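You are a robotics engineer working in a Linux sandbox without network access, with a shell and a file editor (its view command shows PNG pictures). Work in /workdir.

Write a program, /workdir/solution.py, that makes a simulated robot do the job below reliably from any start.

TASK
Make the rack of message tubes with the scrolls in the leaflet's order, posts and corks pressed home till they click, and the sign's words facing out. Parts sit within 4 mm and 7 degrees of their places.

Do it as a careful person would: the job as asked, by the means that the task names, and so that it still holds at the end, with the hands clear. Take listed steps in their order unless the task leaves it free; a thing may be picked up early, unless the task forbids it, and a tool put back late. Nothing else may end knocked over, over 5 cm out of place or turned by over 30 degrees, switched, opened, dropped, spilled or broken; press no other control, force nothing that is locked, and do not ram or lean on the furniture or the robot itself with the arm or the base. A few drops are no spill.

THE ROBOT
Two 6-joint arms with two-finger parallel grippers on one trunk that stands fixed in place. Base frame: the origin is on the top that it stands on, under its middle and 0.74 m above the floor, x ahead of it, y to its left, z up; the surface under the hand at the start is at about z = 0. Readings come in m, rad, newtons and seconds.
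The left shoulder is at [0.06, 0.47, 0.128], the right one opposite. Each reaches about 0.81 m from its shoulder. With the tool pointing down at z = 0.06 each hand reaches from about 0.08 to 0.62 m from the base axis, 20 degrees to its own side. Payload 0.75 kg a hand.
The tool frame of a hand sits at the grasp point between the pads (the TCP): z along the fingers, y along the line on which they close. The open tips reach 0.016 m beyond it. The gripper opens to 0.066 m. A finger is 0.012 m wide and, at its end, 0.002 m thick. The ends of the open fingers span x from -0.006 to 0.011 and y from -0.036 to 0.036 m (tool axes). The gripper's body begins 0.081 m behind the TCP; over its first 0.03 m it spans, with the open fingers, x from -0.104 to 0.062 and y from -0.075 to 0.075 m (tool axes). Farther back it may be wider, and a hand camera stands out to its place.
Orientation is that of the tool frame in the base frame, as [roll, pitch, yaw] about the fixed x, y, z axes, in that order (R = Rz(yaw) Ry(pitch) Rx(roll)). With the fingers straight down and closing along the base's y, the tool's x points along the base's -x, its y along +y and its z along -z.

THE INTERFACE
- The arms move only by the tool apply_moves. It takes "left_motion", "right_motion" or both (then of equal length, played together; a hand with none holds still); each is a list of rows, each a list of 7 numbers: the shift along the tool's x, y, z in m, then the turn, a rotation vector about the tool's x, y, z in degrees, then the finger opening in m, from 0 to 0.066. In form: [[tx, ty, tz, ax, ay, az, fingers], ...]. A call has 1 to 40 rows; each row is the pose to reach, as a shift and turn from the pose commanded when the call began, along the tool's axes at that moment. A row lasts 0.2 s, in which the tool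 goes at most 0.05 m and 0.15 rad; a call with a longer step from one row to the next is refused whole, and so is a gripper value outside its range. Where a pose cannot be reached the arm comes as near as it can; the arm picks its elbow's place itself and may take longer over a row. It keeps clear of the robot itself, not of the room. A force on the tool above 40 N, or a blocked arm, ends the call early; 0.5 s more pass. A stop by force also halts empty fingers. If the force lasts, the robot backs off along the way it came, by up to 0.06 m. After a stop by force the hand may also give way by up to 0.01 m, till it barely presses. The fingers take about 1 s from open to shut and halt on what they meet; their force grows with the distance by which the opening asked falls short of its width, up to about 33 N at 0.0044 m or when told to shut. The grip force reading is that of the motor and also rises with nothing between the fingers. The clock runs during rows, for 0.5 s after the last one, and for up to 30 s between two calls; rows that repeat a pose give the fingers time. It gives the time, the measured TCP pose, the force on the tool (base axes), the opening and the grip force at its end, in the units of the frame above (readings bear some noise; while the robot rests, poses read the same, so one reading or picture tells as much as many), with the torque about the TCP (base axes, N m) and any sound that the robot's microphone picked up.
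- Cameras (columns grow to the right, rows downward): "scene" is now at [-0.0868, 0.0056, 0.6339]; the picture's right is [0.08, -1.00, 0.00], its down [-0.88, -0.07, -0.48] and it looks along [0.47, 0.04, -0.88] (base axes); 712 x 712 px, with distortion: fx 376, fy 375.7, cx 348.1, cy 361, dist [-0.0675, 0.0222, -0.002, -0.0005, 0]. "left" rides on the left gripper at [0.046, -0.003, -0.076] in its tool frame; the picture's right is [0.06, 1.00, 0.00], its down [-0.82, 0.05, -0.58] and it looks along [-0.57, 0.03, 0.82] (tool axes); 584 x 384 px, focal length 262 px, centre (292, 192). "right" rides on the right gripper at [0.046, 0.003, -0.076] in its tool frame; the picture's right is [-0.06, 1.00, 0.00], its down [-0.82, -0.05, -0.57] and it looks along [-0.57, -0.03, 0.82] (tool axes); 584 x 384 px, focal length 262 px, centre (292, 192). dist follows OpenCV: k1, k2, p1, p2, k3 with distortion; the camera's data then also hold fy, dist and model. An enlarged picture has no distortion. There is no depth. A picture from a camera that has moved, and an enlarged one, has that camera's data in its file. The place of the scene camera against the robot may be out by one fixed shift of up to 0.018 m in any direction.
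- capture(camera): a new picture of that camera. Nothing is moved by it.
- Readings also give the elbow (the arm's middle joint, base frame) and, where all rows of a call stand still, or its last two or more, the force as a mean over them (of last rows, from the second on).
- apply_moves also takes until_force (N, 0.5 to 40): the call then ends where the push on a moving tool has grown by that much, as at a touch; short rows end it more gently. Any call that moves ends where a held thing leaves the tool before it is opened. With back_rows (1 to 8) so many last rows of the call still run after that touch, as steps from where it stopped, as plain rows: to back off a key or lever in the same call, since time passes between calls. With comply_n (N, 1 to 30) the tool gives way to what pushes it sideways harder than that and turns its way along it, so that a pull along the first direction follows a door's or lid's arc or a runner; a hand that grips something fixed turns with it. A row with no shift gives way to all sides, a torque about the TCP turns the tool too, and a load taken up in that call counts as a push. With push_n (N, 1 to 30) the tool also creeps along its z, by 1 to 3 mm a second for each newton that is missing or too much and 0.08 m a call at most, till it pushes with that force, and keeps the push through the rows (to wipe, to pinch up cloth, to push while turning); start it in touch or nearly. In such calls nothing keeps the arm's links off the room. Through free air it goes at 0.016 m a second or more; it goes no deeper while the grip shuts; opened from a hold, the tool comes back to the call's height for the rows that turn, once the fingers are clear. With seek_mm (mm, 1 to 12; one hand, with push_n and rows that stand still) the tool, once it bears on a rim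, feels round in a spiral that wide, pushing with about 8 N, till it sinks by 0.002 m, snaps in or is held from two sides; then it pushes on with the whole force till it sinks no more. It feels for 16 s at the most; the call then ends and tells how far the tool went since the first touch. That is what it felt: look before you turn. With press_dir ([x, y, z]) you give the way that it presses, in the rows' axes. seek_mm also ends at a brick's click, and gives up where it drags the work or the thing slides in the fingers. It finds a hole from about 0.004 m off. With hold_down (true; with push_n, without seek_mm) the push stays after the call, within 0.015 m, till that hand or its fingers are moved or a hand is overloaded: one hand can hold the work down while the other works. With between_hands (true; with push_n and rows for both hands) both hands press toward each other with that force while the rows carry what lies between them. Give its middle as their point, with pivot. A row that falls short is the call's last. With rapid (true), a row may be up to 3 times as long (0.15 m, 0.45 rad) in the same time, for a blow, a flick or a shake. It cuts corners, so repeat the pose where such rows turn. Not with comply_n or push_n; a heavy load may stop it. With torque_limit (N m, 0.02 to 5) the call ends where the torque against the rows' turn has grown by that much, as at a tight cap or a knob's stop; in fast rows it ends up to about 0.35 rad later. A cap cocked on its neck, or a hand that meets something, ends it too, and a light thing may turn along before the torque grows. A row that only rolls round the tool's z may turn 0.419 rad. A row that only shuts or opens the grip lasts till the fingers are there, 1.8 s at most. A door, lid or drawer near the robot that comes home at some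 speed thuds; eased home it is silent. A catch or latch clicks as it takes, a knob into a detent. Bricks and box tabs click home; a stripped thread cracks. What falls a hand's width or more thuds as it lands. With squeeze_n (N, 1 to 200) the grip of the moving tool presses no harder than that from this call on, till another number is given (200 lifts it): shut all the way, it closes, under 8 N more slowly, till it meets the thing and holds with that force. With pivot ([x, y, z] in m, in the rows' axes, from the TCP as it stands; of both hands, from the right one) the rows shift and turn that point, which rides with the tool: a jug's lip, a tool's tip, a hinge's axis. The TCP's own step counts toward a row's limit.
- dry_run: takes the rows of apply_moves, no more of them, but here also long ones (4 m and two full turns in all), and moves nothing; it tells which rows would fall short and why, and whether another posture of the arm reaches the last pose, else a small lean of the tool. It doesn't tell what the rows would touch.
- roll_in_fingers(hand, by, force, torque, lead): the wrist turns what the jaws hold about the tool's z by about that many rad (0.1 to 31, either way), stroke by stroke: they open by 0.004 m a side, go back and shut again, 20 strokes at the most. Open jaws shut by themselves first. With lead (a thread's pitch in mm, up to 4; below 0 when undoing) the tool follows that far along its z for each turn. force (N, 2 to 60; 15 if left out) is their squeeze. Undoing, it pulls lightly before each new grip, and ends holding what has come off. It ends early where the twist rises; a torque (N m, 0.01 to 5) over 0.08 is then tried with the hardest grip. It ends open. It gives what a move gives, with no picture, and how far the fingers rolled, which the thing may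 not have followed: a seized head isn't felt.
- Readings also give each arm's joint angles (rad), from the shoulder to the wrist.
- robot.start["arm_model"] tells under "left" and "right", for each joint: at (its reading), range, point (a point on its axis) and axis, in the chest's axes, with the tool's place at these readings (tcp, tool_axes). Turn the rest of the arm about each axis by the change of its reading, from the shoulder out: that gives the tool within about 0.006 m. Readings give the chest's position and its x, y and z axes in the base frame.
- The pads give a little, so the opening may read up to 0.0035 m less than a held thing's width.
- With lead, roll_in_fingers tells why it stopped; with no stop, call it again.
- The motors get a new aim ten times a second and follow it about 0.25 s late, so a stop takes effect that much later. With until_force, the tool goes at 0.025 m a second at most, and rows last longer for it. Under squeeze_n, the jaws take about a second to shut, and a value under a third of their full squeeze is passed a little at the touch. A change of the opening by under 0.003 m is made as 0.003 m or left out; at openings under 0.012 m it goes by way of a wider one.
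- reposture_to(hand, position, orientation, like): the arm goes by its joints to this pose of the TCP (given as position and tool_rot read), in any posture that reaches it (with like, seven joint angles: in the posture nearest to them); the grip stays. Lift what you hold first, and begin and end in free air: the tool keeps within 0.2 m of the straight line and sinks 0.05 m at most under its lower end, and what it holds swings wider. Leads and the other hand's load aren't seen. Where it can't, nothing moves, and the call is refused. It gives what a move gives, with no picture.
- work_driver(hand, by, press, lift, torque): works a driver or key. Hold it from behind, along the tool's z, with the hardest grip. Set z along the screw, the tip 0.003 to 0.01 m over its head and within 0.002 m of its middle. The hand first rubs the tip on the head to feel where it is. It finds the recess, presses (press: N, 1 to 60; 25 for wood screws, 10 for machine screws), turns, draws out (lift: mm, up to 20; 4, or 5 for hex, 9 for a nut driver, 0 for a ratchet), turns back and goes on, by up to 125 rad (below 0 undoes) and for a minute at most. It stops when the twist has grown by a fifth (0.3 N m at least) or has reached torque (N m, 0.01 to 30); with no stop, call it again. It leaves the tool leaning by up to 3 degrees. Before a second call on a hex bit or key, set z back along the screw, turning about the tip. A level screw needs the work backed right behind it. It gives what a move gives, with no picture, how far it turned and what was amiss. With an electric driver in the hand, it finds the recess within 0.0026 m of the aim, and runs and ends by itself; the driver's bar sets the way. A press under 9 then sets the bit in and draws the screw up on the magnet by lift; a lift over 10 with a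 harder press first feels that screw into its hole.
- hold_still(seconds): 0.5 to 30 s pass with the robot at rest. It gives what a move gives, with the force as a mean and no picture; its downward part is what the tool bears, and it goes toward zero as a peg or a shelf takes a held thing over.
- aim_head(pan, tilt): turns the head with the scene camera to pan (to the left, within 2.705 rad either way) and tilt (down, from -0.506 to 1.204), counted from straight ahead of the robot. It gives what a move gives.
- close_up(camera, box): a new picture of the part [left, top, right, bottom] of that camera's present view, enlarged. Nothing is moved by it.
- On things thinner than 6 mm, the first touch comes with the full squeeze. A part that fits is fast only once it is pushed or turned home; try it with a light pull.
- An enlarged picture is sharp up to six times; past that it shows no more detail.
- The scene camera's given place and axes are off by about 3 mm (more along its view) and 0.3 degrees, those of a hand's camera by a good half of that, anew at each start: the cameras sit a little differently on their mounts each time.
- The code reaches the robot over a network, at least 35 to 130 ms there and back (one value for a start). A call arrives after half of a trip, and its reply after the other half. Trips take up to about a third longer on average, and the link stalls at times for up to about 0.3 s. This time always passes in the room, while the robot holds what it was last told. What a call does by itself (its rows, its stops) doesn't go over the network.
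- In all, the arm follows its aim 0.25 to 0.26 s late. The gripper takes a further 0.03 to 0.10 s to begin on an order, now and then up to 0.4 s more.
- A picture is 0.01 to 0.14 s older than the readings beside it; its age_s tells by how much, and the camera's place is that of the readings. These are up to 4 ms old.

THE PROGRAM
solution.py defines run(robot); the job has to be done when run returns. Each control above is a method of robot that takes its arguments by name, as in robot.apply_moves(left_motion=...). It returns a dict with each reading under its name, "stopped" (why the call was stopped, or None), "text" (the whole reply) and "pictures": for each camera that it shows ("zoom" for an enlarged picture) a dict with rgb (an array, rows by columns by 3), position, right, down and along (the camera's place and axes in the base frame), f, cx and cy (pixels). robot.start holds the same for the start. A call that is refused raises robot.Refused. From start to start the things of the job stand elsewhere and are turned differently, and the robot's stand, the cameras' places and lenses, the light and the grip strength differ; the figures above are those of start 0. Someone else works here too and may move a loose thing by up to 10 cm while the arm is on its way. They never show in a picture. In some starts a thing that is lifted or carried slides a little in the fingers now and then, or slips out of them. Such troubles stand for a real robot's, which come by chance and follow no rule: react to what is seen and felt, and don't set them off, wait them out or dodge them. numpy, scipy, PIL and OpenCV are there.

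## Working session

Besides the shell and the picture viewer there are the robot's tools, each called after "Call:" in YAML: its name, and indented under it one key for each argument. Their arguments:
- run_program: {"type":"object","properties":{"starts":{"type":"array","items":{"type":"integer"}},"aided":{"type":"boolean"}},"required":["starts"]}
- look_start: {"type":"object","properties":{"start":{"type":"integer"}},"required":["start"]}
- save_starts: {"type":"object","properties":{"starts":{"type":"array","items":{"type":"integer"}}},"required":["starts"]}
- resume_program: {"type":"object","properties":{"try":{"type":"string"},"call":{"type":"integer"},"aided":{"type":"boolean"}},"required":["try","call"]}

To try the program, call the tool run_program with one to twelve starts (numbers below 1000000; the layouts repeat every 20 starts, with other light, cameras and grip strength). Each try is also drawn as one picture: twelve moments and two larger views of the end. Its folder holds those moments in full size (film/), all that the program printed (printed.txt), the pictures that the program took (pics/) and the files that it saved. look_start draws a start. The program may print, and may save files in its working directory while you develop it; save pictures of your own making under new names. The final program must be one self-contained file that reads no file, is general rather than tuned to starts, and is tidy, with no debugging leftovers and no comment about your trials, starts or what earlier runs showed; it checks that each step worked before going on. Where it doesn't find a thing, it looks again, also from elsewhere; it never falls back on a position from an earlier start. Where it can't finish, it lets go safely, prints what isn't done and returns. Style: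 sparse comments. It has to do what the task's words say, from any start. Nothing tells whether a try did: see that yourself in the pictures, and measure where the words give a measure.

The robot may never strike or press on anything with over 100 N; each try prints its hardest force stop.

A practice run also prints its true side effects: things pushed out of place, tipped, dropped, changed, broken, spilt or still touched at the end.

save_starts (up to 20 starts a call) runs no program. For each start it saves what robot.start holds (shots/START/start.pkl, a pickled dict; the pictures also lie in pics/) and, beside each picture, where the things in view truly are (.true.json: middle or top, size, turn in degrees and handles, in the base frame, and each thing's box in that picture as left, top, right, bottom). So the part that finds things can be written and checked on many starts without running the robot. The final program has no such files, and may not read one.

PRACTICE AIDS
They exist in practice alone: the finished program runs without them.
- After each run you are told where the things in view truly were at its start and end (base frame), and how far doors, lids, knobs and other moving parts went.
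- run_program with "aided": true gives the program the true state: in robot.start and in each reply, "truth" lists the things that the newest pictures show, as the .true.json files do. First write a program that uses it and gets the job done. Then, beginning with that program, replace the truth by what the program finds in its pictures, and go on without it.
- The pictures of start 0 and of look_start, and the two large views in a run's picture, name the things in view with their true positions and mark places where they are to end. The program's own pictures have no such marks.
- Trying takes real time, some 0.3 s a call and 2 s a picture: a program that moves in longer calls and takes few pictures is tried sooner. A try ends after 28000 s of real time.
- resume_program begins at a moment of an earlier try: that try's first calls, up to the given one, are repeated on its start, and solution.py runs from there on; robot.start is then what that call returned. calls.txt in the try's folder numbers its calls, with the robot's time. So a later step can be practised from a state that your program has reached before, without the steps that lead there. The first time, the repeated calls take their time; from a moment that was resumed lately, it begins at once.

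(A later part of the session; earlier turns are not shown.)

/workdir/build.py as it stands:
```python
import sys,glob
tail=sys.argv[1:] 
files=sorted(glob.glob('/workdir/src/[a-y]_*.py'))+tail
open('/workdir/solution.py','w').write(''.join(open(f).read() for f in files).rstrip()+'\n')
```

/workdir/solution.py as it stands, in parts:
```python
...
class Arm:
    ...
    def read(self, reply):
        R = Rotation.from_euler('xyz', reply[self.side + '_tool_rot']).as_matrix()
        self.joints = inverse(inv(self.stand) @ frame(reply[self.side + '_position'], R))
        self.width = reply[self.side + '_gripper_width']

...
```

```bash
cd /workdir && mv dev/resume.txt dev/resume.old && cat src/g_site.py src/h_hands.py
```

```text
# ---------------------------------------------------------------- the workplace

WORK_AREA = (np.array([-0.27, -0.52]), np.array([0.28, 0.54]))
# The robot's trunk and its arms' feet, in its own frame: x, y, radius, top.
ROBOT_BODY = [(0.03, 0, 0.03, 0.7), (0.03, 0, 0.055, 0.03)]
ROBOT_BODY += [(0.06, y, r, top) for y in (0.47, -0.47) for r, top in ((0.125, 0.03), (0.08, 0.2))]
# Footprints of the wall at the table's right end, and of what is kept beyond its left end.
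NEIGHBOURS = [(0, side * (TABLE_END + 0.2), 0, 0.7, 0.2, 0, top) for side, top in ((-1, 1.0), (1, 0.07))]
FLAT_THINGS = ('base', 'plate', 'tube block', 'scroll block', 'sign')
PARTS = {'post': 2, 'plate': 1, 'tube': 5, 'scroll': 5, 'cork': 5, 'sign': 1}
TUBE_SEAT = BASE_HEIGHT - POCKET_DEPTH
SEAT_HEIGHT = {'post': BASE_HEIGHT, 'plate': BASE_HEIGHT + POST_BODY, 'tube': TUBE_SEAT, 'scroll': TUBE_SEAT + 0.004,
               'cork': TUBE_SEAT + 0.076, 'sign': BASE_HEIGHT - SLOT_DEPTH}
# Where on the leaflet its fifth picture shows the scrolls' upper ends.
PRINTED_SCROLLS = np.linspace([0, 0.183, 0.150], [0, 0.128, 0.143], 5)
HEAD_POSES = ((0.0, 0.9), (0.08, 0.8), (-0.08, 1.0))
# Places of the left hand over the mat (x, y, azimuth, tilt) from which its camera surveys it.
TOUR = np.array([(-0.10, 0.22, 0, 0), (0.06, 0.25, 0, 0.1), (-0.03, 0.08, -1.5, 0.45), (0.0, 0.28, 1.4, 0),
                 (-0.02, 0.2, 2.0, -0.2)])


class Site:
    """What is known of the table, and the looking that keeps it so."""

    def __init__(self, robot):
        self.robot, self.things, self.stands = Link(robot), [], []
        self.surveys, self.attempt, self.mishaps = 0, 0, []
        self.arms = [Arm(self.robot, side) for side in ('left', 'right')]
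        self.origin = np.eye(4)

    def all(self, kind):
        return [t for t in self.things if t.kind == kind]

    def one(self, kind):
        if not self.all(kind):
            raise Setback('the %s is not to be seen' % kind)
        return self.all(kind)[0]

    def loose(self, kind, hue=None):
        """The parts at hand; doubtful ones count only after another search has found no better."""
        things = [t for t in self.all(kind) if t.bearer is not self.base and hue in (None, t.hue)]
        return [t for t in things if not t.doubtful] or things * (self.attempt > 0)

    def mounted(self, kind, y):
        return next((t for t in self.all(kind) if t.bearer is self.base and abs(t.seat[1, 3] - y) < 0.015), None)

    def place(self, kind, y=0.0):
        """Where such a part ends."""
        return self.base.pose @ frame([SLOT_X if kind == 'sign' else ROW_X, y, SEAT_HEIGHT[kind]])

    def forget(self, thing):
        """Leaves it to the next survey to find the thing."""
        thing.rest_on(None, thing.pose)
        if thing.kind in PARTS:
            self.things.remove(thing)

    def space(self, *without, ahead=False):
        """The room as it is without some things, or as it will be with the rack built."""
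        body = [(*(self.origin @ [x, y, 0, 1])[:2], 0, 0, 0, r, top) for x, y, r, top in ROBOT_BODY]
        things = [t for t in self.things if t not in without] + self.stands
        if ahead:
            things += [Thing('plate', self.place('plate'))] + [Thing('cork', self.place('cork', y)) for y in POCKETS]
        return Space(things, body + NEIGHBOURS, self.mishaps)

    def travel(self, arm, joints):
        for other in self.arms:
            if other is not arm:
                self.park(other)
        arm.sweep(self.space(arm.held).route(arm, joints))

    def park(self, arm):
        if not arm.parked:
            arm.sweep(self.space(arm.held).route(arm, arm.rest))
            arm.aim = arm.rest

    def zoom(self, points, eye):
        """An enlarged picture of the scene camera that takes in the points."""
        d = carry(inv(eye), points)
        uv = d[:, :2] / d[:, 2:]
        middle, half = (uv.min(0) + uv.max(0)) / 2, np.ptp(uv, axis=0).max() / 2
        k1, k2 = self.raw.get('dist', [0, 0])[:2]
        r2 = middle @ middle
        centre = middle * (1 + k1 * r2 + k2 * r2 ** 2) * self.raw['f'] + [self.raw['cx'], self.raw['cy']]
        size = self.raw['rgb'].shape[0]
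        half = np.clip(half * self.raw['f'], size / 12, size / 2 - 1)
        centre = np.clip(centre, half, size - half)
        box = np.r_[centre - half, centre + half].round().astype(int).tolist()
        return self.robot('close_up', camera='scene', box=box)['pictures']['zoom']

    def watch(self, *things):
        """Views of the things by the camera of the hand that is out, and last a close one by the scene camera."""
        views = [arm.look(self.things) for arm in self.arms if not arm.parked]
        points = np.vstack([carry(t.pose, t.corners()) for t in things])
        view = View(self.zoom(points.mean(0) + 1.12 * (points - points.mean(0)), self.eye), self.eye)
        for arm in self.arms:
            arm.mask(view, body=True)
        return views + [view]

    def panorama(self):
        (x0, y0), (x1, y1) = WORK_AREA
        strips = [lattice([x0, x1], [y], [0, 0.04]) for y in np.linspace(y0, y1, 7)[1::2]]
        pictures = [self.zoom(np.vstack([s, s + [0, 0.06, 0], s - [0, 0.06, 0]]), self.eye) for s in strips]
        self.scene = View(stitch(pictures, np.median([p['f'] for p in pictures])), self.eye)
        return self.scene

    def tour(self, arm):
        """Views by a hand's camera, from other places at each survey."""
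        views = []
        shift = np.sin(self.surveys * np.array([2.4, 1.3, 4.1, 0.9])) * [0.04, 0.06, 0.5, 0.1]
        for x, y, azimuth, tilt in TOUR + shift:
            joints = arm.joints_for(frame([x, y * arm.sign, 0.21], pointing(azimuth * arm.sign, tilt)))
            if arm.reaches(joints):
                self.travel(arm, joints)
                arm.play([arm.aim])
                views.append(arm.look(self.things, wide=True))
        return [view for view in views if view.located]

    def orient(self):
        """Finds the mat and the larger things, and reads the leaflet; turns the head where one of them fails."""
        for arm in self.arms:
            arm.reset()
        for pan, tilt in HEAD_POSES:
            self.robot('aim_head', pan=pan, tilt=tilt)
            self.raw = self.robot('capture', camera='scene')['pictures']['scene']
            try:
                self.find_mat()
                for kind in FLAT_THINGS:
                    self.things += find([self.scene], kind, 1, (-MAT_HALF, MAT_HALF), self.things)
                self.base = self.one('base')
                self.home = levelled(self.base.pose, MAT_TOP)
                self.stands = [Thing(kind + ' stand', levelled(self.one(kind).pose @ frame([0, y, 0]), MAT_TOP))
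                               for kind, y in (('plate', -0.06), ('plate', 0.06), ('sign', 0))]
                return self.find_scrolls()
            except Setback as why:
                print('looking again:', why)
        raise Trouble("the things on the table can't be made out")

    def find_mat(self):
        stated = stated_pose(self.raw)
        view = View(self.zoom(lattice([0.12, 0.72], [-0.45, 0.45], [0, 0.1]), stated), stated)
        xs, ys = np.arange(0, 0.8, 0.003), np.arange(-0.7, 0.7, 0.003)
        cells = lattice(xs, ys, [MAT_TOP])
        teal = view.sample(view.teal * (view.green > 0.12), view.project(cells)).reshape(len(xs), len(ys)) > 0.5
        teal = cv2.morphologyEx(teal.astype('u1'), cv2.MORPH_OPEN, np.ones((3, 3)))
        count, labels, stats, _ = cv2.connectedComponentsWithStats(teal)
        if count < 2:
            raise Setback('the mat is not to be seen')
        centre, _, angle = cv2.minAreaRect(cells[labels.ravel() == 1 + stats[1:, 4].argmax(), :2].astype('f4'))
        view.pose = inv(frame([*centre, 0], turn(2, ((angle + 45) % 90 - 45) * DEG))) @ stated
        view.locate(inv(weights([0.02] * 3, [0.02] * 3)), [], (16, 8, 4, 2))
        self.eye = view.pose
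        if self.panorama().locate(inv(weights([0.01] * 3, [0.01] * 3)), [], (10, 4)) is None:
            raise Setback("the mat's grid can't be made out")
        self.eye = view.pose = self.scene.pose
        origin = self.eye @ inv(stated)
        yaw = turn(2, np.arctan2(origin[1, 0], origin[0, 0]))
        self.origin = frame((self.eye[:3, 3] - yaw @ stated[:3, 3]) * [1, 1, 0], yaw)
        for arm in self.arms:
            arm.origin = self.origin
        self.things = find_leaflet(view)

    def find_scrolls(self):
        block = self.one('scroll block')
        for scroll in in_block('scroll', None, [block]):
            upper = carry(scroll.pose, lattice([0], [-0.002, 0, 0.002], np.linspace(0.042, 0.058, 8)))
            scroll.hue = tuple(np.median(self.scene.sample(tones(self.scene), self.scene.project(upper)), 0))
            scroll.rest_on(block, scroll.pose)
            self.things.append(scroll)
        self.hues = self.in_order(np.array([t.hue for t in self.all('scroll')]))

    def in_order(self, hues):
        """Sorts the scrolls' colours as the leaflet prints them, from left to right."""
        sheet = self.one('leaflet').pose
        view = View(self.zoom(carry(sheet, PRINTED_SCROLLS), self.eye), self.eye)
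        shifts = lattice([0], *[np.arange(-0.005, 0.0051, 0.001)] * 2)
        spots = shifts[:, None, None] + PRINTED_SCROLLS[:, None] + lattice([0], [-0.001, 0, 0.001], [-0.002, 0, 0.002])
        printed = view.sample(np.dstack([view.warmth, view.green]), view.project(carry(sheet, spots))).mean(2)
        printed -= printed.mean(1, keepdims=True)
        printed, real = printed[(printed ** 2).sum((1, 2)).argmax()], hues - hues.mean(0)
        unlike = norm(printed[:, None] / printed.std() - real / real.std(), axis=2)
        order = linear_sum_assignment(unlike)[1]
        if (unlike.argmin(1) != order).sum() > 1:
            raise Setback("the scrolls' order can't be read")
        return [tuple(hues[k]) for k in order]

    def survey(self):
        """Checks the things that aren't yet in the rack, and finds anew those that are not where they were."""
        views = [self.panorama() if self.surveys else self.scene] + [v for arm in self.arms for v in self.tour(arm)]
        self.surveys += 1
        for thing in [t for t in self.things if not t.bearer and t.kind != 'leaflet']:
            if not thing.doubtful and any(
                    refit(thing, witnesses(thing, views), self.things, rest_prior(thing), reach) > enough(thing, 0.45)
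                    for reach in ((0.005,) if thing.kind in ROUND else (0.005, 0.02))):
                continue
            self.forget(thing)
            if thing.riders:
                self.retrace(thing, views)
            elif thing.kind not in PARTS:
                others = [t for t in self.things if thing not in (t, t.bearer)]
                for found in find(views, thing.kind, 1, WORK_AREA, others):
                    thing.pose = found.pose
        for kind in ('plate', 'sign', 'tube', 'post', 'cork'):
            self.search(views, kind, None, PARTS[kind] - len(self.all(kind)))
        for hue in self.hues:
            self.search(views, 'scroll', hue, 1 - sum(t.hue == hue for t in self.things))

    def retrace(self, thing, views):
        """Finds the half-built rack where it has been shifted to."""
        start, fits = thing.pose, []
        for shift in lattice(*[np.linspace(-0.1, 0.1, 9)] * 2, [0]):
            thing.pose = frame(shift) @ start
            fits.append((refit(thing, views[:1], self.things, rest_prior(thing), 0.018), thing.pose))
        thing.pose = max(fits, key=lambda f: f[0])[1]
        refit(thing, witnesses(thing, views), self.things, rest_prior(thing), 0.005)

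    def search(self, views, kind, hue, missing):
        """Looks for missing parts in one view after the other, as one may be hidden from the scene camera."""
        weak, stands = [], self.stands * (kind in ROUND)
        for lead in views:
            order = [lead] + [view for view in views if view is not lead]
            for thing in find(order, kind, missing, WORK_AREA, self.things + stands, hue) if missing > 0 else []:
                thing.doubtful = thing.score < enough(thing, TRUSTED_SCORE)
                (weak if thing.doubtful else self.things).append(thing)
                missing -= not thing.doubtful
                thing.surety = 0.1 * thing.standing
                refit_ends(thing, witnesses(thing, order), self.things, rest_prior(thing), 0.004)
        for thing in sorted(weak, key=lambda t: -t.score):
            if missing > 0 and not any(clash(views[0], thing, other) for other in self.things):
                self.things.append(thing)
                missing -= 1


# ---------------------------------------------------------------- handling

SQUEEZE = {'post': 200, 'tube': 22, 'cork': 200, 'scroll': 10, 'plate': 200, 'sign': 200}


def rise(site, arm):
    """Lifts the hand straight up till it clears the parts."""
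    hover = site.space(arm.held).hover(arm.pose, lowest(arm.held) if arm.held else 1.0)
    steps = lifted(arm.pose, np.linspace(0.01, hover[2, 3] - arm.pose[2, 3], 12))
    within = arm.joints_for(steps)[:, 2] > 0.4
    arm.line(steps[max(within.sum() - 1, 0)])


def come_over(site, arm, tool):
    low = lowest(arm.held, tool @ arm.held.seat) if arm.held else 1.0
    joints = arm.joints_for(site.space(arm.held).hover(tool, low))
    site.travel(arm, joints + lead(joints, -0.5 * SHOULDER))


def tool_for(site, arm, thing, pose, hold, care=1.0):
    cost, tools = site.space(thing).rate([arm], thing, pose, hold[None], care)
    if not np.isfinite(cost).all():
        raise NoRoom('no room for the %s hand with the %s' % (arm.side, thing.kind))
    return tools[0, 0]


def alike(kind, pose, near):
    """Of the poses that look like this one, the one turned most like the near one."""
    R = near[:3, :3].T @ pose[:3, :3]
    spin = np.arctan2(R[0, 1] - R[1, 0], R[0, 0] + R[1, 1])
    return pose @ frame(R=turn(2, spin if kind in ROUND else np.pi * round(spin / np.pi)))


def see_hold(site, arm, *also):
    """Measures how the thing sits in the fingers, as it may have slid; gives the views."""
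    thing = arm.held
    views = site.watch(thing, *also)
    open_views = [views[0].unmasked()] + views[1:]
    pads = arm.pose @ frame([PAD_X, 0, GRIP_POINT[thing.kind][1]])
    best = refit(thing, open_views, [], prior_about(thing, pads, [0.001, 0.0015, 0.001], [0.01, 0.015, 0.01]), 0.004)
    firm = pose = thing.pose

    def slide(fitting):
        return fitting(thing, open_views, [], prior_about(thing, pads, [0.005, 0.001, 0.005], [0.015, 0.15, 0.015]), 0.012)

    for pitch in (0, -0.4, 0.4, -0.8, 0.8):
        thing.pose = pads @ frame(R=turn(1, pitch)) @ inv(pads) @ firm
        slid = slide(refit)
        if slid > best + (0.1 if pitch else 0.06):
            best, pose = slid, thing.pose
        if best > enough(thing, 0.55):
            break
    thing.pose = pose
    # A tube's ends look alike to the hand's camera.
    telling = thing.kind != 'tube' or views[-1].sees(carry(pose, thing.corners())).mean() > 0.25
    if thing.kind in UNLIKE_ENDS and telling and slide(refit_ends) and thing.pose[:3, 2] @ pose[:3, 2] < 0:
        raise NoRoom('the %s is held the wrong way round' % thing.kind)
    thing.pose = pose
    return views


def see_thing(site, arm, thing):
    """A close look at a thing that is to be gripped; it may turn out to rest in another way."""
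    views = site.watch(thing) if thing.kind in ROUND and not thing.bearer else [arm.look(site.things)]
    if thing.bearer:
        prior = prior_about(thing, thing.pose, [0.002, 0.002, 0.001], [0.06, 0.06, 0.01])
        borne_out = refit(thing, views, site.things, prior, 0.007)
    else:
        borne_out = refit_ends(thing, views[:1], site.things, rest_prior(thing), 0.007)
    if len(views) > 1 and borne_out < enough(thing, 0.6):
        others = [t for t in site.things + site.stands if t is not thing]
        for rival in find(views, thing.kind, 1, thing.middle[:2] + [[-0.025], [0.025]], others, thing.hue):
            if rival.edge > max(enough(thing, 0.5), support(thing, views, others) + 0.08):
                thing.pose, borne_out = rival.pose, rival.edge
    if borne_out < enough(thing, 0.5 if thing.doubtful else 0.4):
        if thing.bearer is not site.base:
            site.forget(thing)
        raise Setback('the %s is not where it was' % thing.kind)
    thing.doubtful = False


def pick(site, arm, thing, hold):
    """Takes hold of the thing, unless a close look calls for another plan."""
    about = np.array([PAD_X, 0, GRIP_POINT[thing.kind][1]])
    tool = tool_for(site, arm, thing, thing.pose, hold)
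    top, expected = carry(thing.pose, thing.corners())[:, 2].max(), thing.pose
    arm.opening = OPENING[thing.kind]
    come_over(site, arm, tool)
    arm.line(lifted(tool, top + 0.035 - tool[2, 3]))
    if thing.bearer is not site.base:
        see_thing(site, arm, thing)
    if expected[:3, 2] @ thing.pose[:3, 2] < 0.9 or norm(expected[:3, 3] - thing.at()) > 0.015:
        raise NoRoom('the %s lies otherwise than it seemed' % thing.kind)
    tool = tool_for(site, arm, thing, thing.pose, hold)
    arm.line(lifted(tool, top + 0.024 - tool[2, 3]))
    arm.line(lifted(tool, 0.002), 0.008)
    if arm.sink(tool, about, 8.0) > 0.003:
        raise Setback('the fingers met something above the %s' % thing.kind)
    arm.grip(0, squeeze_n=SQUEEZE[thing.kind])
    if not -0.0045 < arm.width - 2 * thing.radius < 0.002:
        raise Setback('the fingers missed the %s' % thing.kind)
    arm.held = thing
    thing.rest_on(arm, tool @ hold)
    up_to_pads = frame(UP * carry(inv(hold), about[None])[0])
    grip = thing.seat @ up_to_pads
    pitch = Rotation.from_matrix(grip[:3, :3] @ hold[:3, :3].T).as_rotvec()[1]
    thing.seat = frame(grip[:3, 3] * [1, 0, 1], turn(1, pitch) @ hold[:3, :3]) @ inv(up_to_pads)


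def bring(site, arm, pose, gap, care=1.0, also=()):
    """Carries the held thing to the gap above the pose; gives two views of it there."""
    thing = arm.held
    tool = tool_for(site, arm, thing, pose, thing.seat, care)
    if norm(arm.error(tool, thing.seat[:3, 3]) * [1, 1, 0, 0.05, 0.05, 0.05]) > 0.012:
        if lowest(thing) < site.space(thing).clear - 0.01:
            rise(site, arm)
        come_over(site, arm, tool)
    elif lowest(thing) < lowest(thing, pose) + gap - 0.008:
        arm.line(lifted(arm.pose, lowest(thing, pose) + gap - lowest(thing)))
    arm.line(lifted(tool, gap))
    return see_hold(site, arm, *also)


def holding(arm, pose):
    """The tool pose, near the present one, that has the held thing at the pose."""
    return alike(arm.held.kind, pose, arm.held.pose) @ inv(arm.held.seat)


def let_go(site, arm, bearer, pose):
    thing, arm.held = arm.held, None
    thing.rest_on(bearer, pose)
    arm.relax()
    arm.grip(OPENING[thing.kind])
    rise(site, arm)


def put_down(site, arm, pose):
    thing = arm.held
    bring(site, arm, pose, 0.022)
    tool, about = holding(arm, pose), thing.seat[:3, 3]
    arm.line(lifted(tool, 0.003), 0.008)
    arm.sink(lifted(tool, -0.004), about, 2.0)
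    let_go(site, arm, None, frame([*(thing.at()[:2] - pose[:2, 3]), 0]) @ pose)


def move(site, things, goal, care=1.0, regrip=False):
    """Gets one of the things into a hand that can take it to the goal, putting it down on the way where needed.

    With no goal it is stood at a free spot. Gives the hand, or None where there is no way.
    """
    for _ in range(8):
        _, thing, arm, hold, pose = plan(site, things, goal, care, regrip and things[0].bearer in site.arms)
        if thing is None:
            return None
        try:
            if not arm.held:
                pick(site, arm, thing, hold)
                rise(site, arm)
            things, regrip = [thing], False
            if pose is not goal:
                put_down(site, arm, pose)
            if pose is goal or goal is None and thing.standing:
                return arm
        except NoRoom:
            rise(site, arm)
    return None


def fetch(site, kind, hue, goal, care):
    """Gets such a part into a hand, after taking away its neighbours if they hem it in."""
    for _ in range(4):
        things = ([arm.held for arm in site.arms if arm.held]
                  or [t for t in site.loose(kind, hue) if norm(t.middle[:2] - goal[:2, 3]) < 0.025] or site.loose(kind, hue))
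        if not things:
            raise Setback('no %s is to be seen' % kind)
        arm = things[0].kind == kind and move(site, things, goal, care, site.attempt > 1)
        if arm:
            return arm
        busy = [arm for arm in site.arms if arm.held]
        if busy:
            set_aside(site, busy[0])
        elif not things[0].bearer:
            if kind == 'scroll':
                things[0].pose = things[0].pose @ FLIPS[kind]
            near = [t for t in site.things if t.kind in ROUND and not t.bearer and t is not things[0]]
            near = sorted((norm(t.middle - things[0].middle), i, t) for i, t in enumerate(near))
            any(move(site, [t], None) for distance, _, t in near if distance < 0.1)
    raise Setback("the %s can't be gripped as it is needed" % kind)


def put_back(site, arm):
    if not move(site, [arm.held], None):
        set_aside(site, arm)


def set_aside(site, arm):
    """Puts what the hand holds on a free spot, turned as it is."""
    thing = arm.held
    for spot, _ in site.space(thing).spots(12):
        try:
            return put_down(site, arm, frame(spot - [*thing.middle[:2], lowest(thing)]) @ thing.pose)
        except NoRoom:
            continue
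    raise Setback('there is no place to put the %s down' % thing.kind)
```

```bash
cd /workdir && cat src/i_job.py
```

```text
# ---------------------------------------------------------------- the steps

SCROLL_DEPTH, SIGN_HALF, SIGN_LEAN, SIGN_SKEW = 0.042, SOLIDS['sign'][0][0][1], 9 * DEG, 5 * DEG
# How much it matters that the hand is upright.
CARE = {'post': 5, 'plate': 3, 'tube': 2, 'scroll': 1, 'cork': 5, 'sign': 3}
# A part that is off by more than this is gripped anew.
AMISS = {'post': 0.007, 'plate': 0.004, 'tube': 0.004, 'scroll': 0.004, 'cork': 0.007, 'sign': 0.003}


def leaning(pose, angle, height=0.0):
    """The pose tipped toward the robot, about its point at that height."""
    return pose @ frame(UP * height, turn(1, -angle)) @ frame(-UP * height)


def cornered(place, side, depth=0.0, slide=0.004, skew=SIGN_SKEW):
    """The leaning sign, skewed so that the corner on one side is lowest: at that depth, and that far from the slot's end."""
    corner = frame([0, side * SIGN_HALF, 0])
    skewed = frame([0, -side * slide, 0], turn(0, -side * skew))
    return leaning(lifted(place, SLOT_DEPTH - depth), SIGN_LEAN) @ corner @ skewed @ inv(corner)


def approach(site, kind, y):
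    """The last pose in which such a part is held."""
    if kind == 'scroll':
        return lifted(site.place('tube', y), 0.085 - SCROLL_DEPTH)
    if kind == 'sign':
        return cornered(site.place('sign'), -1)
    return site.place(kind, y)


def see_rack(site, views):
    base = site.base
    base.pose = levelled(base.pose, MAT_TOP)
    if (refit(base, views, site.things, weights([0.003, 0.003, 0.0004], [0.002, 0.002, 0.015]), 0.005) < 0.45
            and refit(base, views, site.things, weights([0.01, 0.01, 0.0004], [0.002, 0.002, 0.06]), 0.016) < 0.37):
        raise Setback('the base is not where it was')


def see_tube(site, views, y):
    """The pose of the mouth of the tube in that pocket; tubes lean a little."""
    tube = site.mounted('tube', y)
    tube.pose = site.place('tube', y)
    pivot = tube.pose @ frame([0, 0, 0.027])
    refit(tube, views, site.things, prior_about(tube, pivot, [0.0008, 0.0008, 0.0006], [0.025, 0.025, 0.01]), 0.004)
    return tube.pose @ frame([0, 0, tube.length])


def offer(site, arm, pose, gap):
    """Holds the part over its place, and measures both it and the rack."""
    views = bring(site, arm, pose, gap, CARE[arm.held.kind], [site.base])
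    see_rack(site, views)
    return views


def spiral(spread, looks, pecks):
    """For each look, the shifts at which to feel for an opening."""
    k = np.arange(looks * pecks)
    return (spread * np.sqrt(k) * [np.cos(2.4 * k), np.sin(2.4 * k)]).T.reshape(looks, pecks, 2)


def enter(arm, mouth, depth, shifts, run_up=True):
    """Pecks about the pose at which the held thing meets its opening, till it goes in by that depth."""
    foot = arm.held.seat
    mouth = alike(arm.held.kind, mouth, arm.held.pose)
    bias = np.zeros(6)
    # Pecks that stop short of the opening show where the joints come to rest.
    for gain in (0.7, 0.4) if run_up else ():
        arm.peck(lifted(nudged(mouth, -bias), 0.004) @ inv(foot), run_up)
        bias += gain * offset(arm.held.pose, mouth) * [1, 1, 0, 0, 0, 1]
    for k, shift in enumerate(np.pad(shifts, ((0, 0), (0, 4)))):
        arm.peck(lifted(nudged(mouth, shift - bias), -0.003) @ inv(foot), run_up)
        short = arm.sink(lifted(mouth, -depth) @ inv(foot), foot[:3, 3], 3.0)
        if short < 0.0015:
            return True
        if short > depth + 0.005:
            break
        bias += 0.25 * (offset(arm.held.pose, mouth) - shift) * [1, 1, 0, 0, 0, 1]
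    return False


def press(arm, about, track, forces, floor=0.0):
    """Pushes down ever harder, till the part clicks or the point that pushes has slipped under the floor."""
    for force in forces:
        if arm.robot.clicked or (arm.pose @ np.r_[about, 1])[2] < floor:
            break
        try:
            arm.bear(force, about, track)
        except Setback:
            if arm.lost:
                raise


def tamp(site, thing, y):
    """Presses on the part's top with shut fingers."""
    pokes = pokes_for(thing.kind)
    cost, tools = site.space(thing).rate(site.arms, thing, thing.pose, pokes, 8)
    if not np.isfinite(cost).any():
        raise Setback('no room to press the %s' % thing.kind)
    a, h = np.unravel_index(cost.argmin(), cost.shape)
    arm, tool, tip = site.arms[a], tools[a, h], carry(pokes[h], thing.length * UP[None])[0]
    arm.opening = OPENING[thing.kind]
    come_over(site, arm, tool)
    arm.line(lifted(tool, 0.02))
    before = thing.at(z=thing.length)
    see_thing(site, arm, thing)
    tool = frame(thing.at(z=thing.length) - before) @ tool
    arm.grip(0.001)
    arm.peck(lifted(tool, 0.001))
    arm.sink(lifted(tool, -0.010), tip, 2.0)
    if abs(arm.error(tool, tip)[2]) < 0.008:
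        press(arm, tip, arm.pose, (8, 13, 16, 19, 22, 26), site.place(thing.kind, y)[2, 3] + thing.length - 0.005)
    arm.relax()
    rise(site, arm)
    arm.grip(OPENING[thing.kind])


def snap_in(site, arm, mouth, shifts, forces):
    """Sets a post or cork on its opening and presses on it; false where it didn't find the opening."""
    site.robot.heard = ''
    try:
        if enter(arm, mouth, 0.006, shifts):
            foot, entered = arm.held.seat[:3, 3], arm.pose
            press(arm, foot, holding(arm, mouth), forces)
            # The wrist yields sideways under the push; left so, it would drag the base along.
            arm.line(lifted(entered, -arm.error(entered, foot)[2]))
        elif not site.robot.clicked:
            return False
    except Setback:
        if not site.robot.clicked:
            raise
    let_go(site, arm, site.base, mouth @ frame([0, 0, -0.007]))
    return True


def mount_post(site, arm, y):
    for shifts in spiral(0.0004, 7, 2):
        offer(site, arm, site.place('post', y), 0.028)
        if snap_in(site, arm, lifted(site.place('post', y), 0.010), shifts, (4, 9, 14, 17)):
            return
    raise Setback("the post didn't go over its stud")


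def mount_plate(site, arm, y):
    for shifts in spiral(0.0003, 5, 5):
        offer(site, arm, site.place('plate'), 0.022)
        if enter(arm, lifted(site.place('plate'), 0.010), 0.009, shifts):
            return let_go(site, arm, site.base, site.place('plate'))
    raise Setback("the plate didn't go over the pins")


def mount_tube(site, arm, y):
    through = SEAT_HEIGHT['plate'] + 0.006 - TUBE_SEAT
    for shifts in spiral(0.0005, 5, 2):
        offer(site, arm, site.place('tube', y), through + 0.016)
        if enter(arm, lifted(site.place('tube', y), through), 0.006, shifts):
            arm.line(holding(arm, lifted(site.place('tube', y), POCKET_DEPTH + 0.008)), 0.008)
            return seat_tube(site, arm, y)
    raise Setback("the tube didn't go through the plate")


def seat_tube(site, arm, y):
    """Finds the pocket for a tube that is through the plate. It is not drawn back, as it might take the plate along."""
    for shifts in spiral(0.0008, 4, 2):
        if enter(arm, lifted(site.place('tube', y), POCKET_DEPTH), POCKET_DEPTH - 0.001, shifts, run_up=False):
            break
        arm.relax()
        see_rack(site, see_hold(site, arm, site.base))
    arm.sink(lifted(arm.pose, -0.006), np.zeros(3), 2.0)
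    let_go(site, arm, site.base, site.place('tube', y))


def mount_scroll(site, arm, y):
    for shifts in spiral(0.0007, 5, 2):
        mouth = see_tube(site, offer(site, arm, approach(site, 'scroll', y), SCROLL_DEPTH + 0.025), y)
        if enter(arm, mouth, 0.006, shifts):
            deep = holding(arm, mouth @ frame([0, 0, -SCROLL_DEPTH]))
            arm.line(deep, 0.008)
            if abs(arm.error(deep, np.zeros(3))[2]) < 0.006:
                return let_go(site, arm, site.base, site.place('scroll', y))
    raise Setback("the scroll didn't go into its tube")


def mount_cork(site, arm, y):
    for shifts in spiral(0.0004, 5, 3):
        mouth = see_tube(site, offer(site, arm, site.place('cork', y), 0.035), y)
        if (inv(arm.held.seat) @ [PAD_X, 0, FINGER_TIP, 1])[2] < 0.0065:
            put_back(site, arm)
            raise Setback('the cork sat so deep in the fingers that they would have met the tube')
        if snap_in(site, arm, mouth, shifts, (4, 7)):
            return
    raise Setback("the cork didn't go into its tube")


def mount_sign(site, arm, y):
    """The hand fits beside the plate only if it leans, so the sign goes in aslant, and by one corner first."""
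    sign = arm.held

    def cost(side):
        return site.space(sign).rate([arm], sign, cornered(site.place('sign'), side), sign.seat[None], CARE['sign'])[0].item()

    # A miss turns the sign in the fingers, so each peck needs a new look.
    for shifts in spiral(0.0003, 12, 1):
        offer(site, arm, cornered(site.place('sign'), min(-1, 1, key=cost)), 0.018)
        side = min(-1, 1, key=cost)
        if enter(arm, cornered(site.place('sign'), side), SLOT_DEPTH, shifts) and seat_sign(site, arm, side):
            return
    raise Setback("the sign didn't go into its slot")


def draw_back(site, arm):
    """Draws the rack by its sign to where the base lay before the work nudged it; gives the way that the hand went."""
    goal = start = arm.pose
    for _ in range(5):
        see_rack(site, site.watch(site.base))
        way = offset(site.home, site.base.pose) * [1, 1, 0, 0, 0, 0.5]
        if not 0.0009 < norm(way * [1, 1, 0, 0, 0, 0.2]) < 0.015:
            break
        goal = nudged(goal, way)
        arm.line(goal)
    return levelled(arm.pose @ inv(start), 0)


def seat_sign(site, arm, side):
    """Slides the corner up to the slot's end and pushes down, which turns the sign level in an eased grip."""
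    sign, place = arm.held, site.place('sign')
    place = place @ frame([(inv(place) @ sign.pose)[0, 3] - (inv(place) @ cornered(place, side, 0, 0))[0, 3], 0, 0])
    slide = 0.001
    for _ in range(4):
        arm.line(holding(arm, cornered(place, side, 0.0045, slide)), 0.002)
        gap = side * (inv(place) @ (cornered(place, side, 0.0045, 0) - sign.pose))[1, 3]
        if gap < 0.0002:
            break
        slide -= gap + 0.0003
    arm.grip(0, squeeze_n=10)
    level = cornered(place, side, SLOT_DEPTH + SIGN_HALF * SIGN_SKEW + 0.0005, 0)
    short = arm.sink(holding(arm, level), sign.seat[:3, 3], 8.0)
    arm.grip(0, squeeze_n=SQUEEZE['sign'])
    if short > 0.0021:
        return False
    arm.relax()
    place = draw_back(site, arm) @ place
    arm.grip(OPENING['sign'])
    slack = arm.opening / 2 - sign.radius
    arm.line(holding(arm, leaning(place @ frame([slack - 0.0005, 0, 0.0025]), 22 * DEG, 0.023)), 0.002)
    arm.line(arm.pose @ frame([0, 0, -0.02]), 0.005)
    let_go(site, arm, site.base, site.place('sign'))
    return True


MOUNT = {'post': mount_post, 'plate': mount_plate, 'tube': mount_tube, 'scroll': mount_scroll, 'cork': mount_cork,
         'sign': mount_sign}
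RESEAT = {'tube': seat_tube, 'sign': mount_sign}


def inspect(site, part, y):
    """Whether the part is to be seen at its place, and by how much it stands proud or askew there."""
    views = site.watch(part, site.base)
    see_rack(site, views)
    part.pose = place = site.place(part.kind, y)

    def colour(kind, *axes):
        return views[-1].sample(likeness(views[-1], kind), views[-1].project(carry(place, lattice(*axes))))

    if part.kind == 'sign':
        face = colour('sign', [-0.0025], [-0.036, 0.036], np.arange(-0.01, 0.045, 0.0005)).reshape(2, -1).sum(1) * 0.0005
        part.pose = leaning(place @ frame([0.002, 0, min(np.ptp(face), SLOT_DEPTH) / 2]), SIGN_LEAN)
        return face.min() > 0.012, max(2 * np.ptp(face), *abs(face - (part.length - SLOT_DEPTH + 0.001)))
    play = 0.003 if part.kind == 'scroll' else 0.001
    prior = prior_about(part, place, [play, play, 0.005], [0.05, 0.05, 0.01])
    there = refit(part, views, site.things, prior, 0.008) > enough(part, 0.44)
    if part.kind == 'cork' and views[-1].sees(part.at(z=part.length)):
        there = colour('wood', *[[-0.005, 0, 0.005]] * 2, [part.length + 0.002]).mean() > 0.25
    return there, part.at()[2] - place[2, 3]


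def install(site, kind, y, hue=None):
    """Mounts a part, and works on it till it is seen to be seated or heard to click."""
    for round_ in range(4):
        if not site.mounted(kind, y):
            MOUNT[kind](site, fetch(site, kind, hue, approach(site, kind, y), CARE[kind]), y)
        part, snaps = site.mounted(kind, y), kind in ('post', 'cork')
        if snaps and site.robot.clicked:
            break
        there, proud = inspect(site, part, y)
        if not there or proud > AMISS[kind]:
            withdraw(site)
            there, proud = inspect(site, part, y)
        if not there:
            site.forget(part)
            raise Setback('the %s has left its place' % kind)
        if proud > AMISS[kind]:
            part.rest_on(site.base if kind == 'sign' else None, part.pose)
            _, found, arm, hold, _ = plan(site, [part], approach(site, kind, y))
            if found and kind in RESEAT:
                pick(site, arm, part, hold)
                RESEAT[kind](site, arm, y)
        elif not snaps:
            break
        elif round_ < 3:
            tamp(site, part, y)
        elif abs(proud) < 0.0015:
            print('no click was heard, but the %s looks seated' % kind)
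            break
    else:
        raise Setback("the %s isn't seated" % kind)
    part.pose = site.place(kind, y)
    if kind in ('post', 'plate'):
        site.base.riders.append(part)


def clear_behind(site):
    """Brings forward the parts that the finished rack would put out of reach."""
    if site.attempt > 3:
        return
    for arm in site.arms:
        if arm.held:
            put_back(site, arm)
    for thing in site.loose('tube') + site.loose('cork'):
        others = site.loose('tube') + site.loose('cork')
        if site.space(*others, ahead=True).rate(site.arms, thing, thing.pose, holds_for(thing.kind))[0].min() > 3:
            move(site, [thing], None)


def withdraw(site):
    """Takes the hands out of the work, with what they still hold."""
    for arm in site.arms:
        if not arm.parked:
            arm.relax(6)
            if arm.lost:
                site.forget(arm.held)
                arm.held = None
            if not arm.held and arm.opening < arm.width:
                arm.grip(min(WIDE_OPEN, arm.width + 0.008))
            rise(site, arm)
            site.park(arm)
            arm.reset()


def persist(site, action, *arguments):
    """Tries the action till it works, looking at everything anew after each setback."""
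    site.mishaps = []
    for site.attempt in range(6):
        try:
            if site.attempt:
                withdraw(site)
                site.survey()
            return action(site, *arguments)
        except (Setback, ValueError) as why:
            print('setback:', why)
            site.mishaps += [arm.pose for arm in site.arms if not arm.parked]
    raise Trouble('too many setbacks')


def steps(site):
    yield Site.survey,
    yield from ((install, 'post', y) for y in STUDS)
    yield clear_behind,
    yield install, 'plate', 0.0
    yield from ((install, 'tube', y) for y in POCKETS[::-1])
    yield from ((install, 'scroll', y, hue) for y, hue in zip(POCKETS, site.hues))
    yield from ((install, 'cork', y) for y in POCKETS)
    yield install, 'sign', 0.0


def retire(site):
    """Leaves the hands empty and clear of the work."""
    for _ in range(3):
        try:
            withdraw(site)
            for arm in site.arms:
                if arm.held:
                    set_aside(site, arm)
                    site.park(arm)
            return
        except Setback as why:
            print('setback:', why)


def run(robot):
    site, to_mount = Site(robot), dict(PARTS)
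    try:
        site.orient()
        for action, *arguments in steps(site):
            persist(site, action, *arguments)
            if action is install:
                to_mount[arguments[0]] -= 1
    except (Trouble, Setback) as why:
        print('not done: %s; still to mount: %s' % (why, ', '.join('%d x %s' % (n, k) for k, n in to_mount.items() if n)))
    retire(site)
```

```bash
cd /workdir && ls dev/resume* && python3 build.py dev/devtail.py && cp -r src src_bak_056 && python3 -c "import ast;ast.parse(open('solution.py').read())" && echo ok
```

```text
dev/resume.old
ok
```

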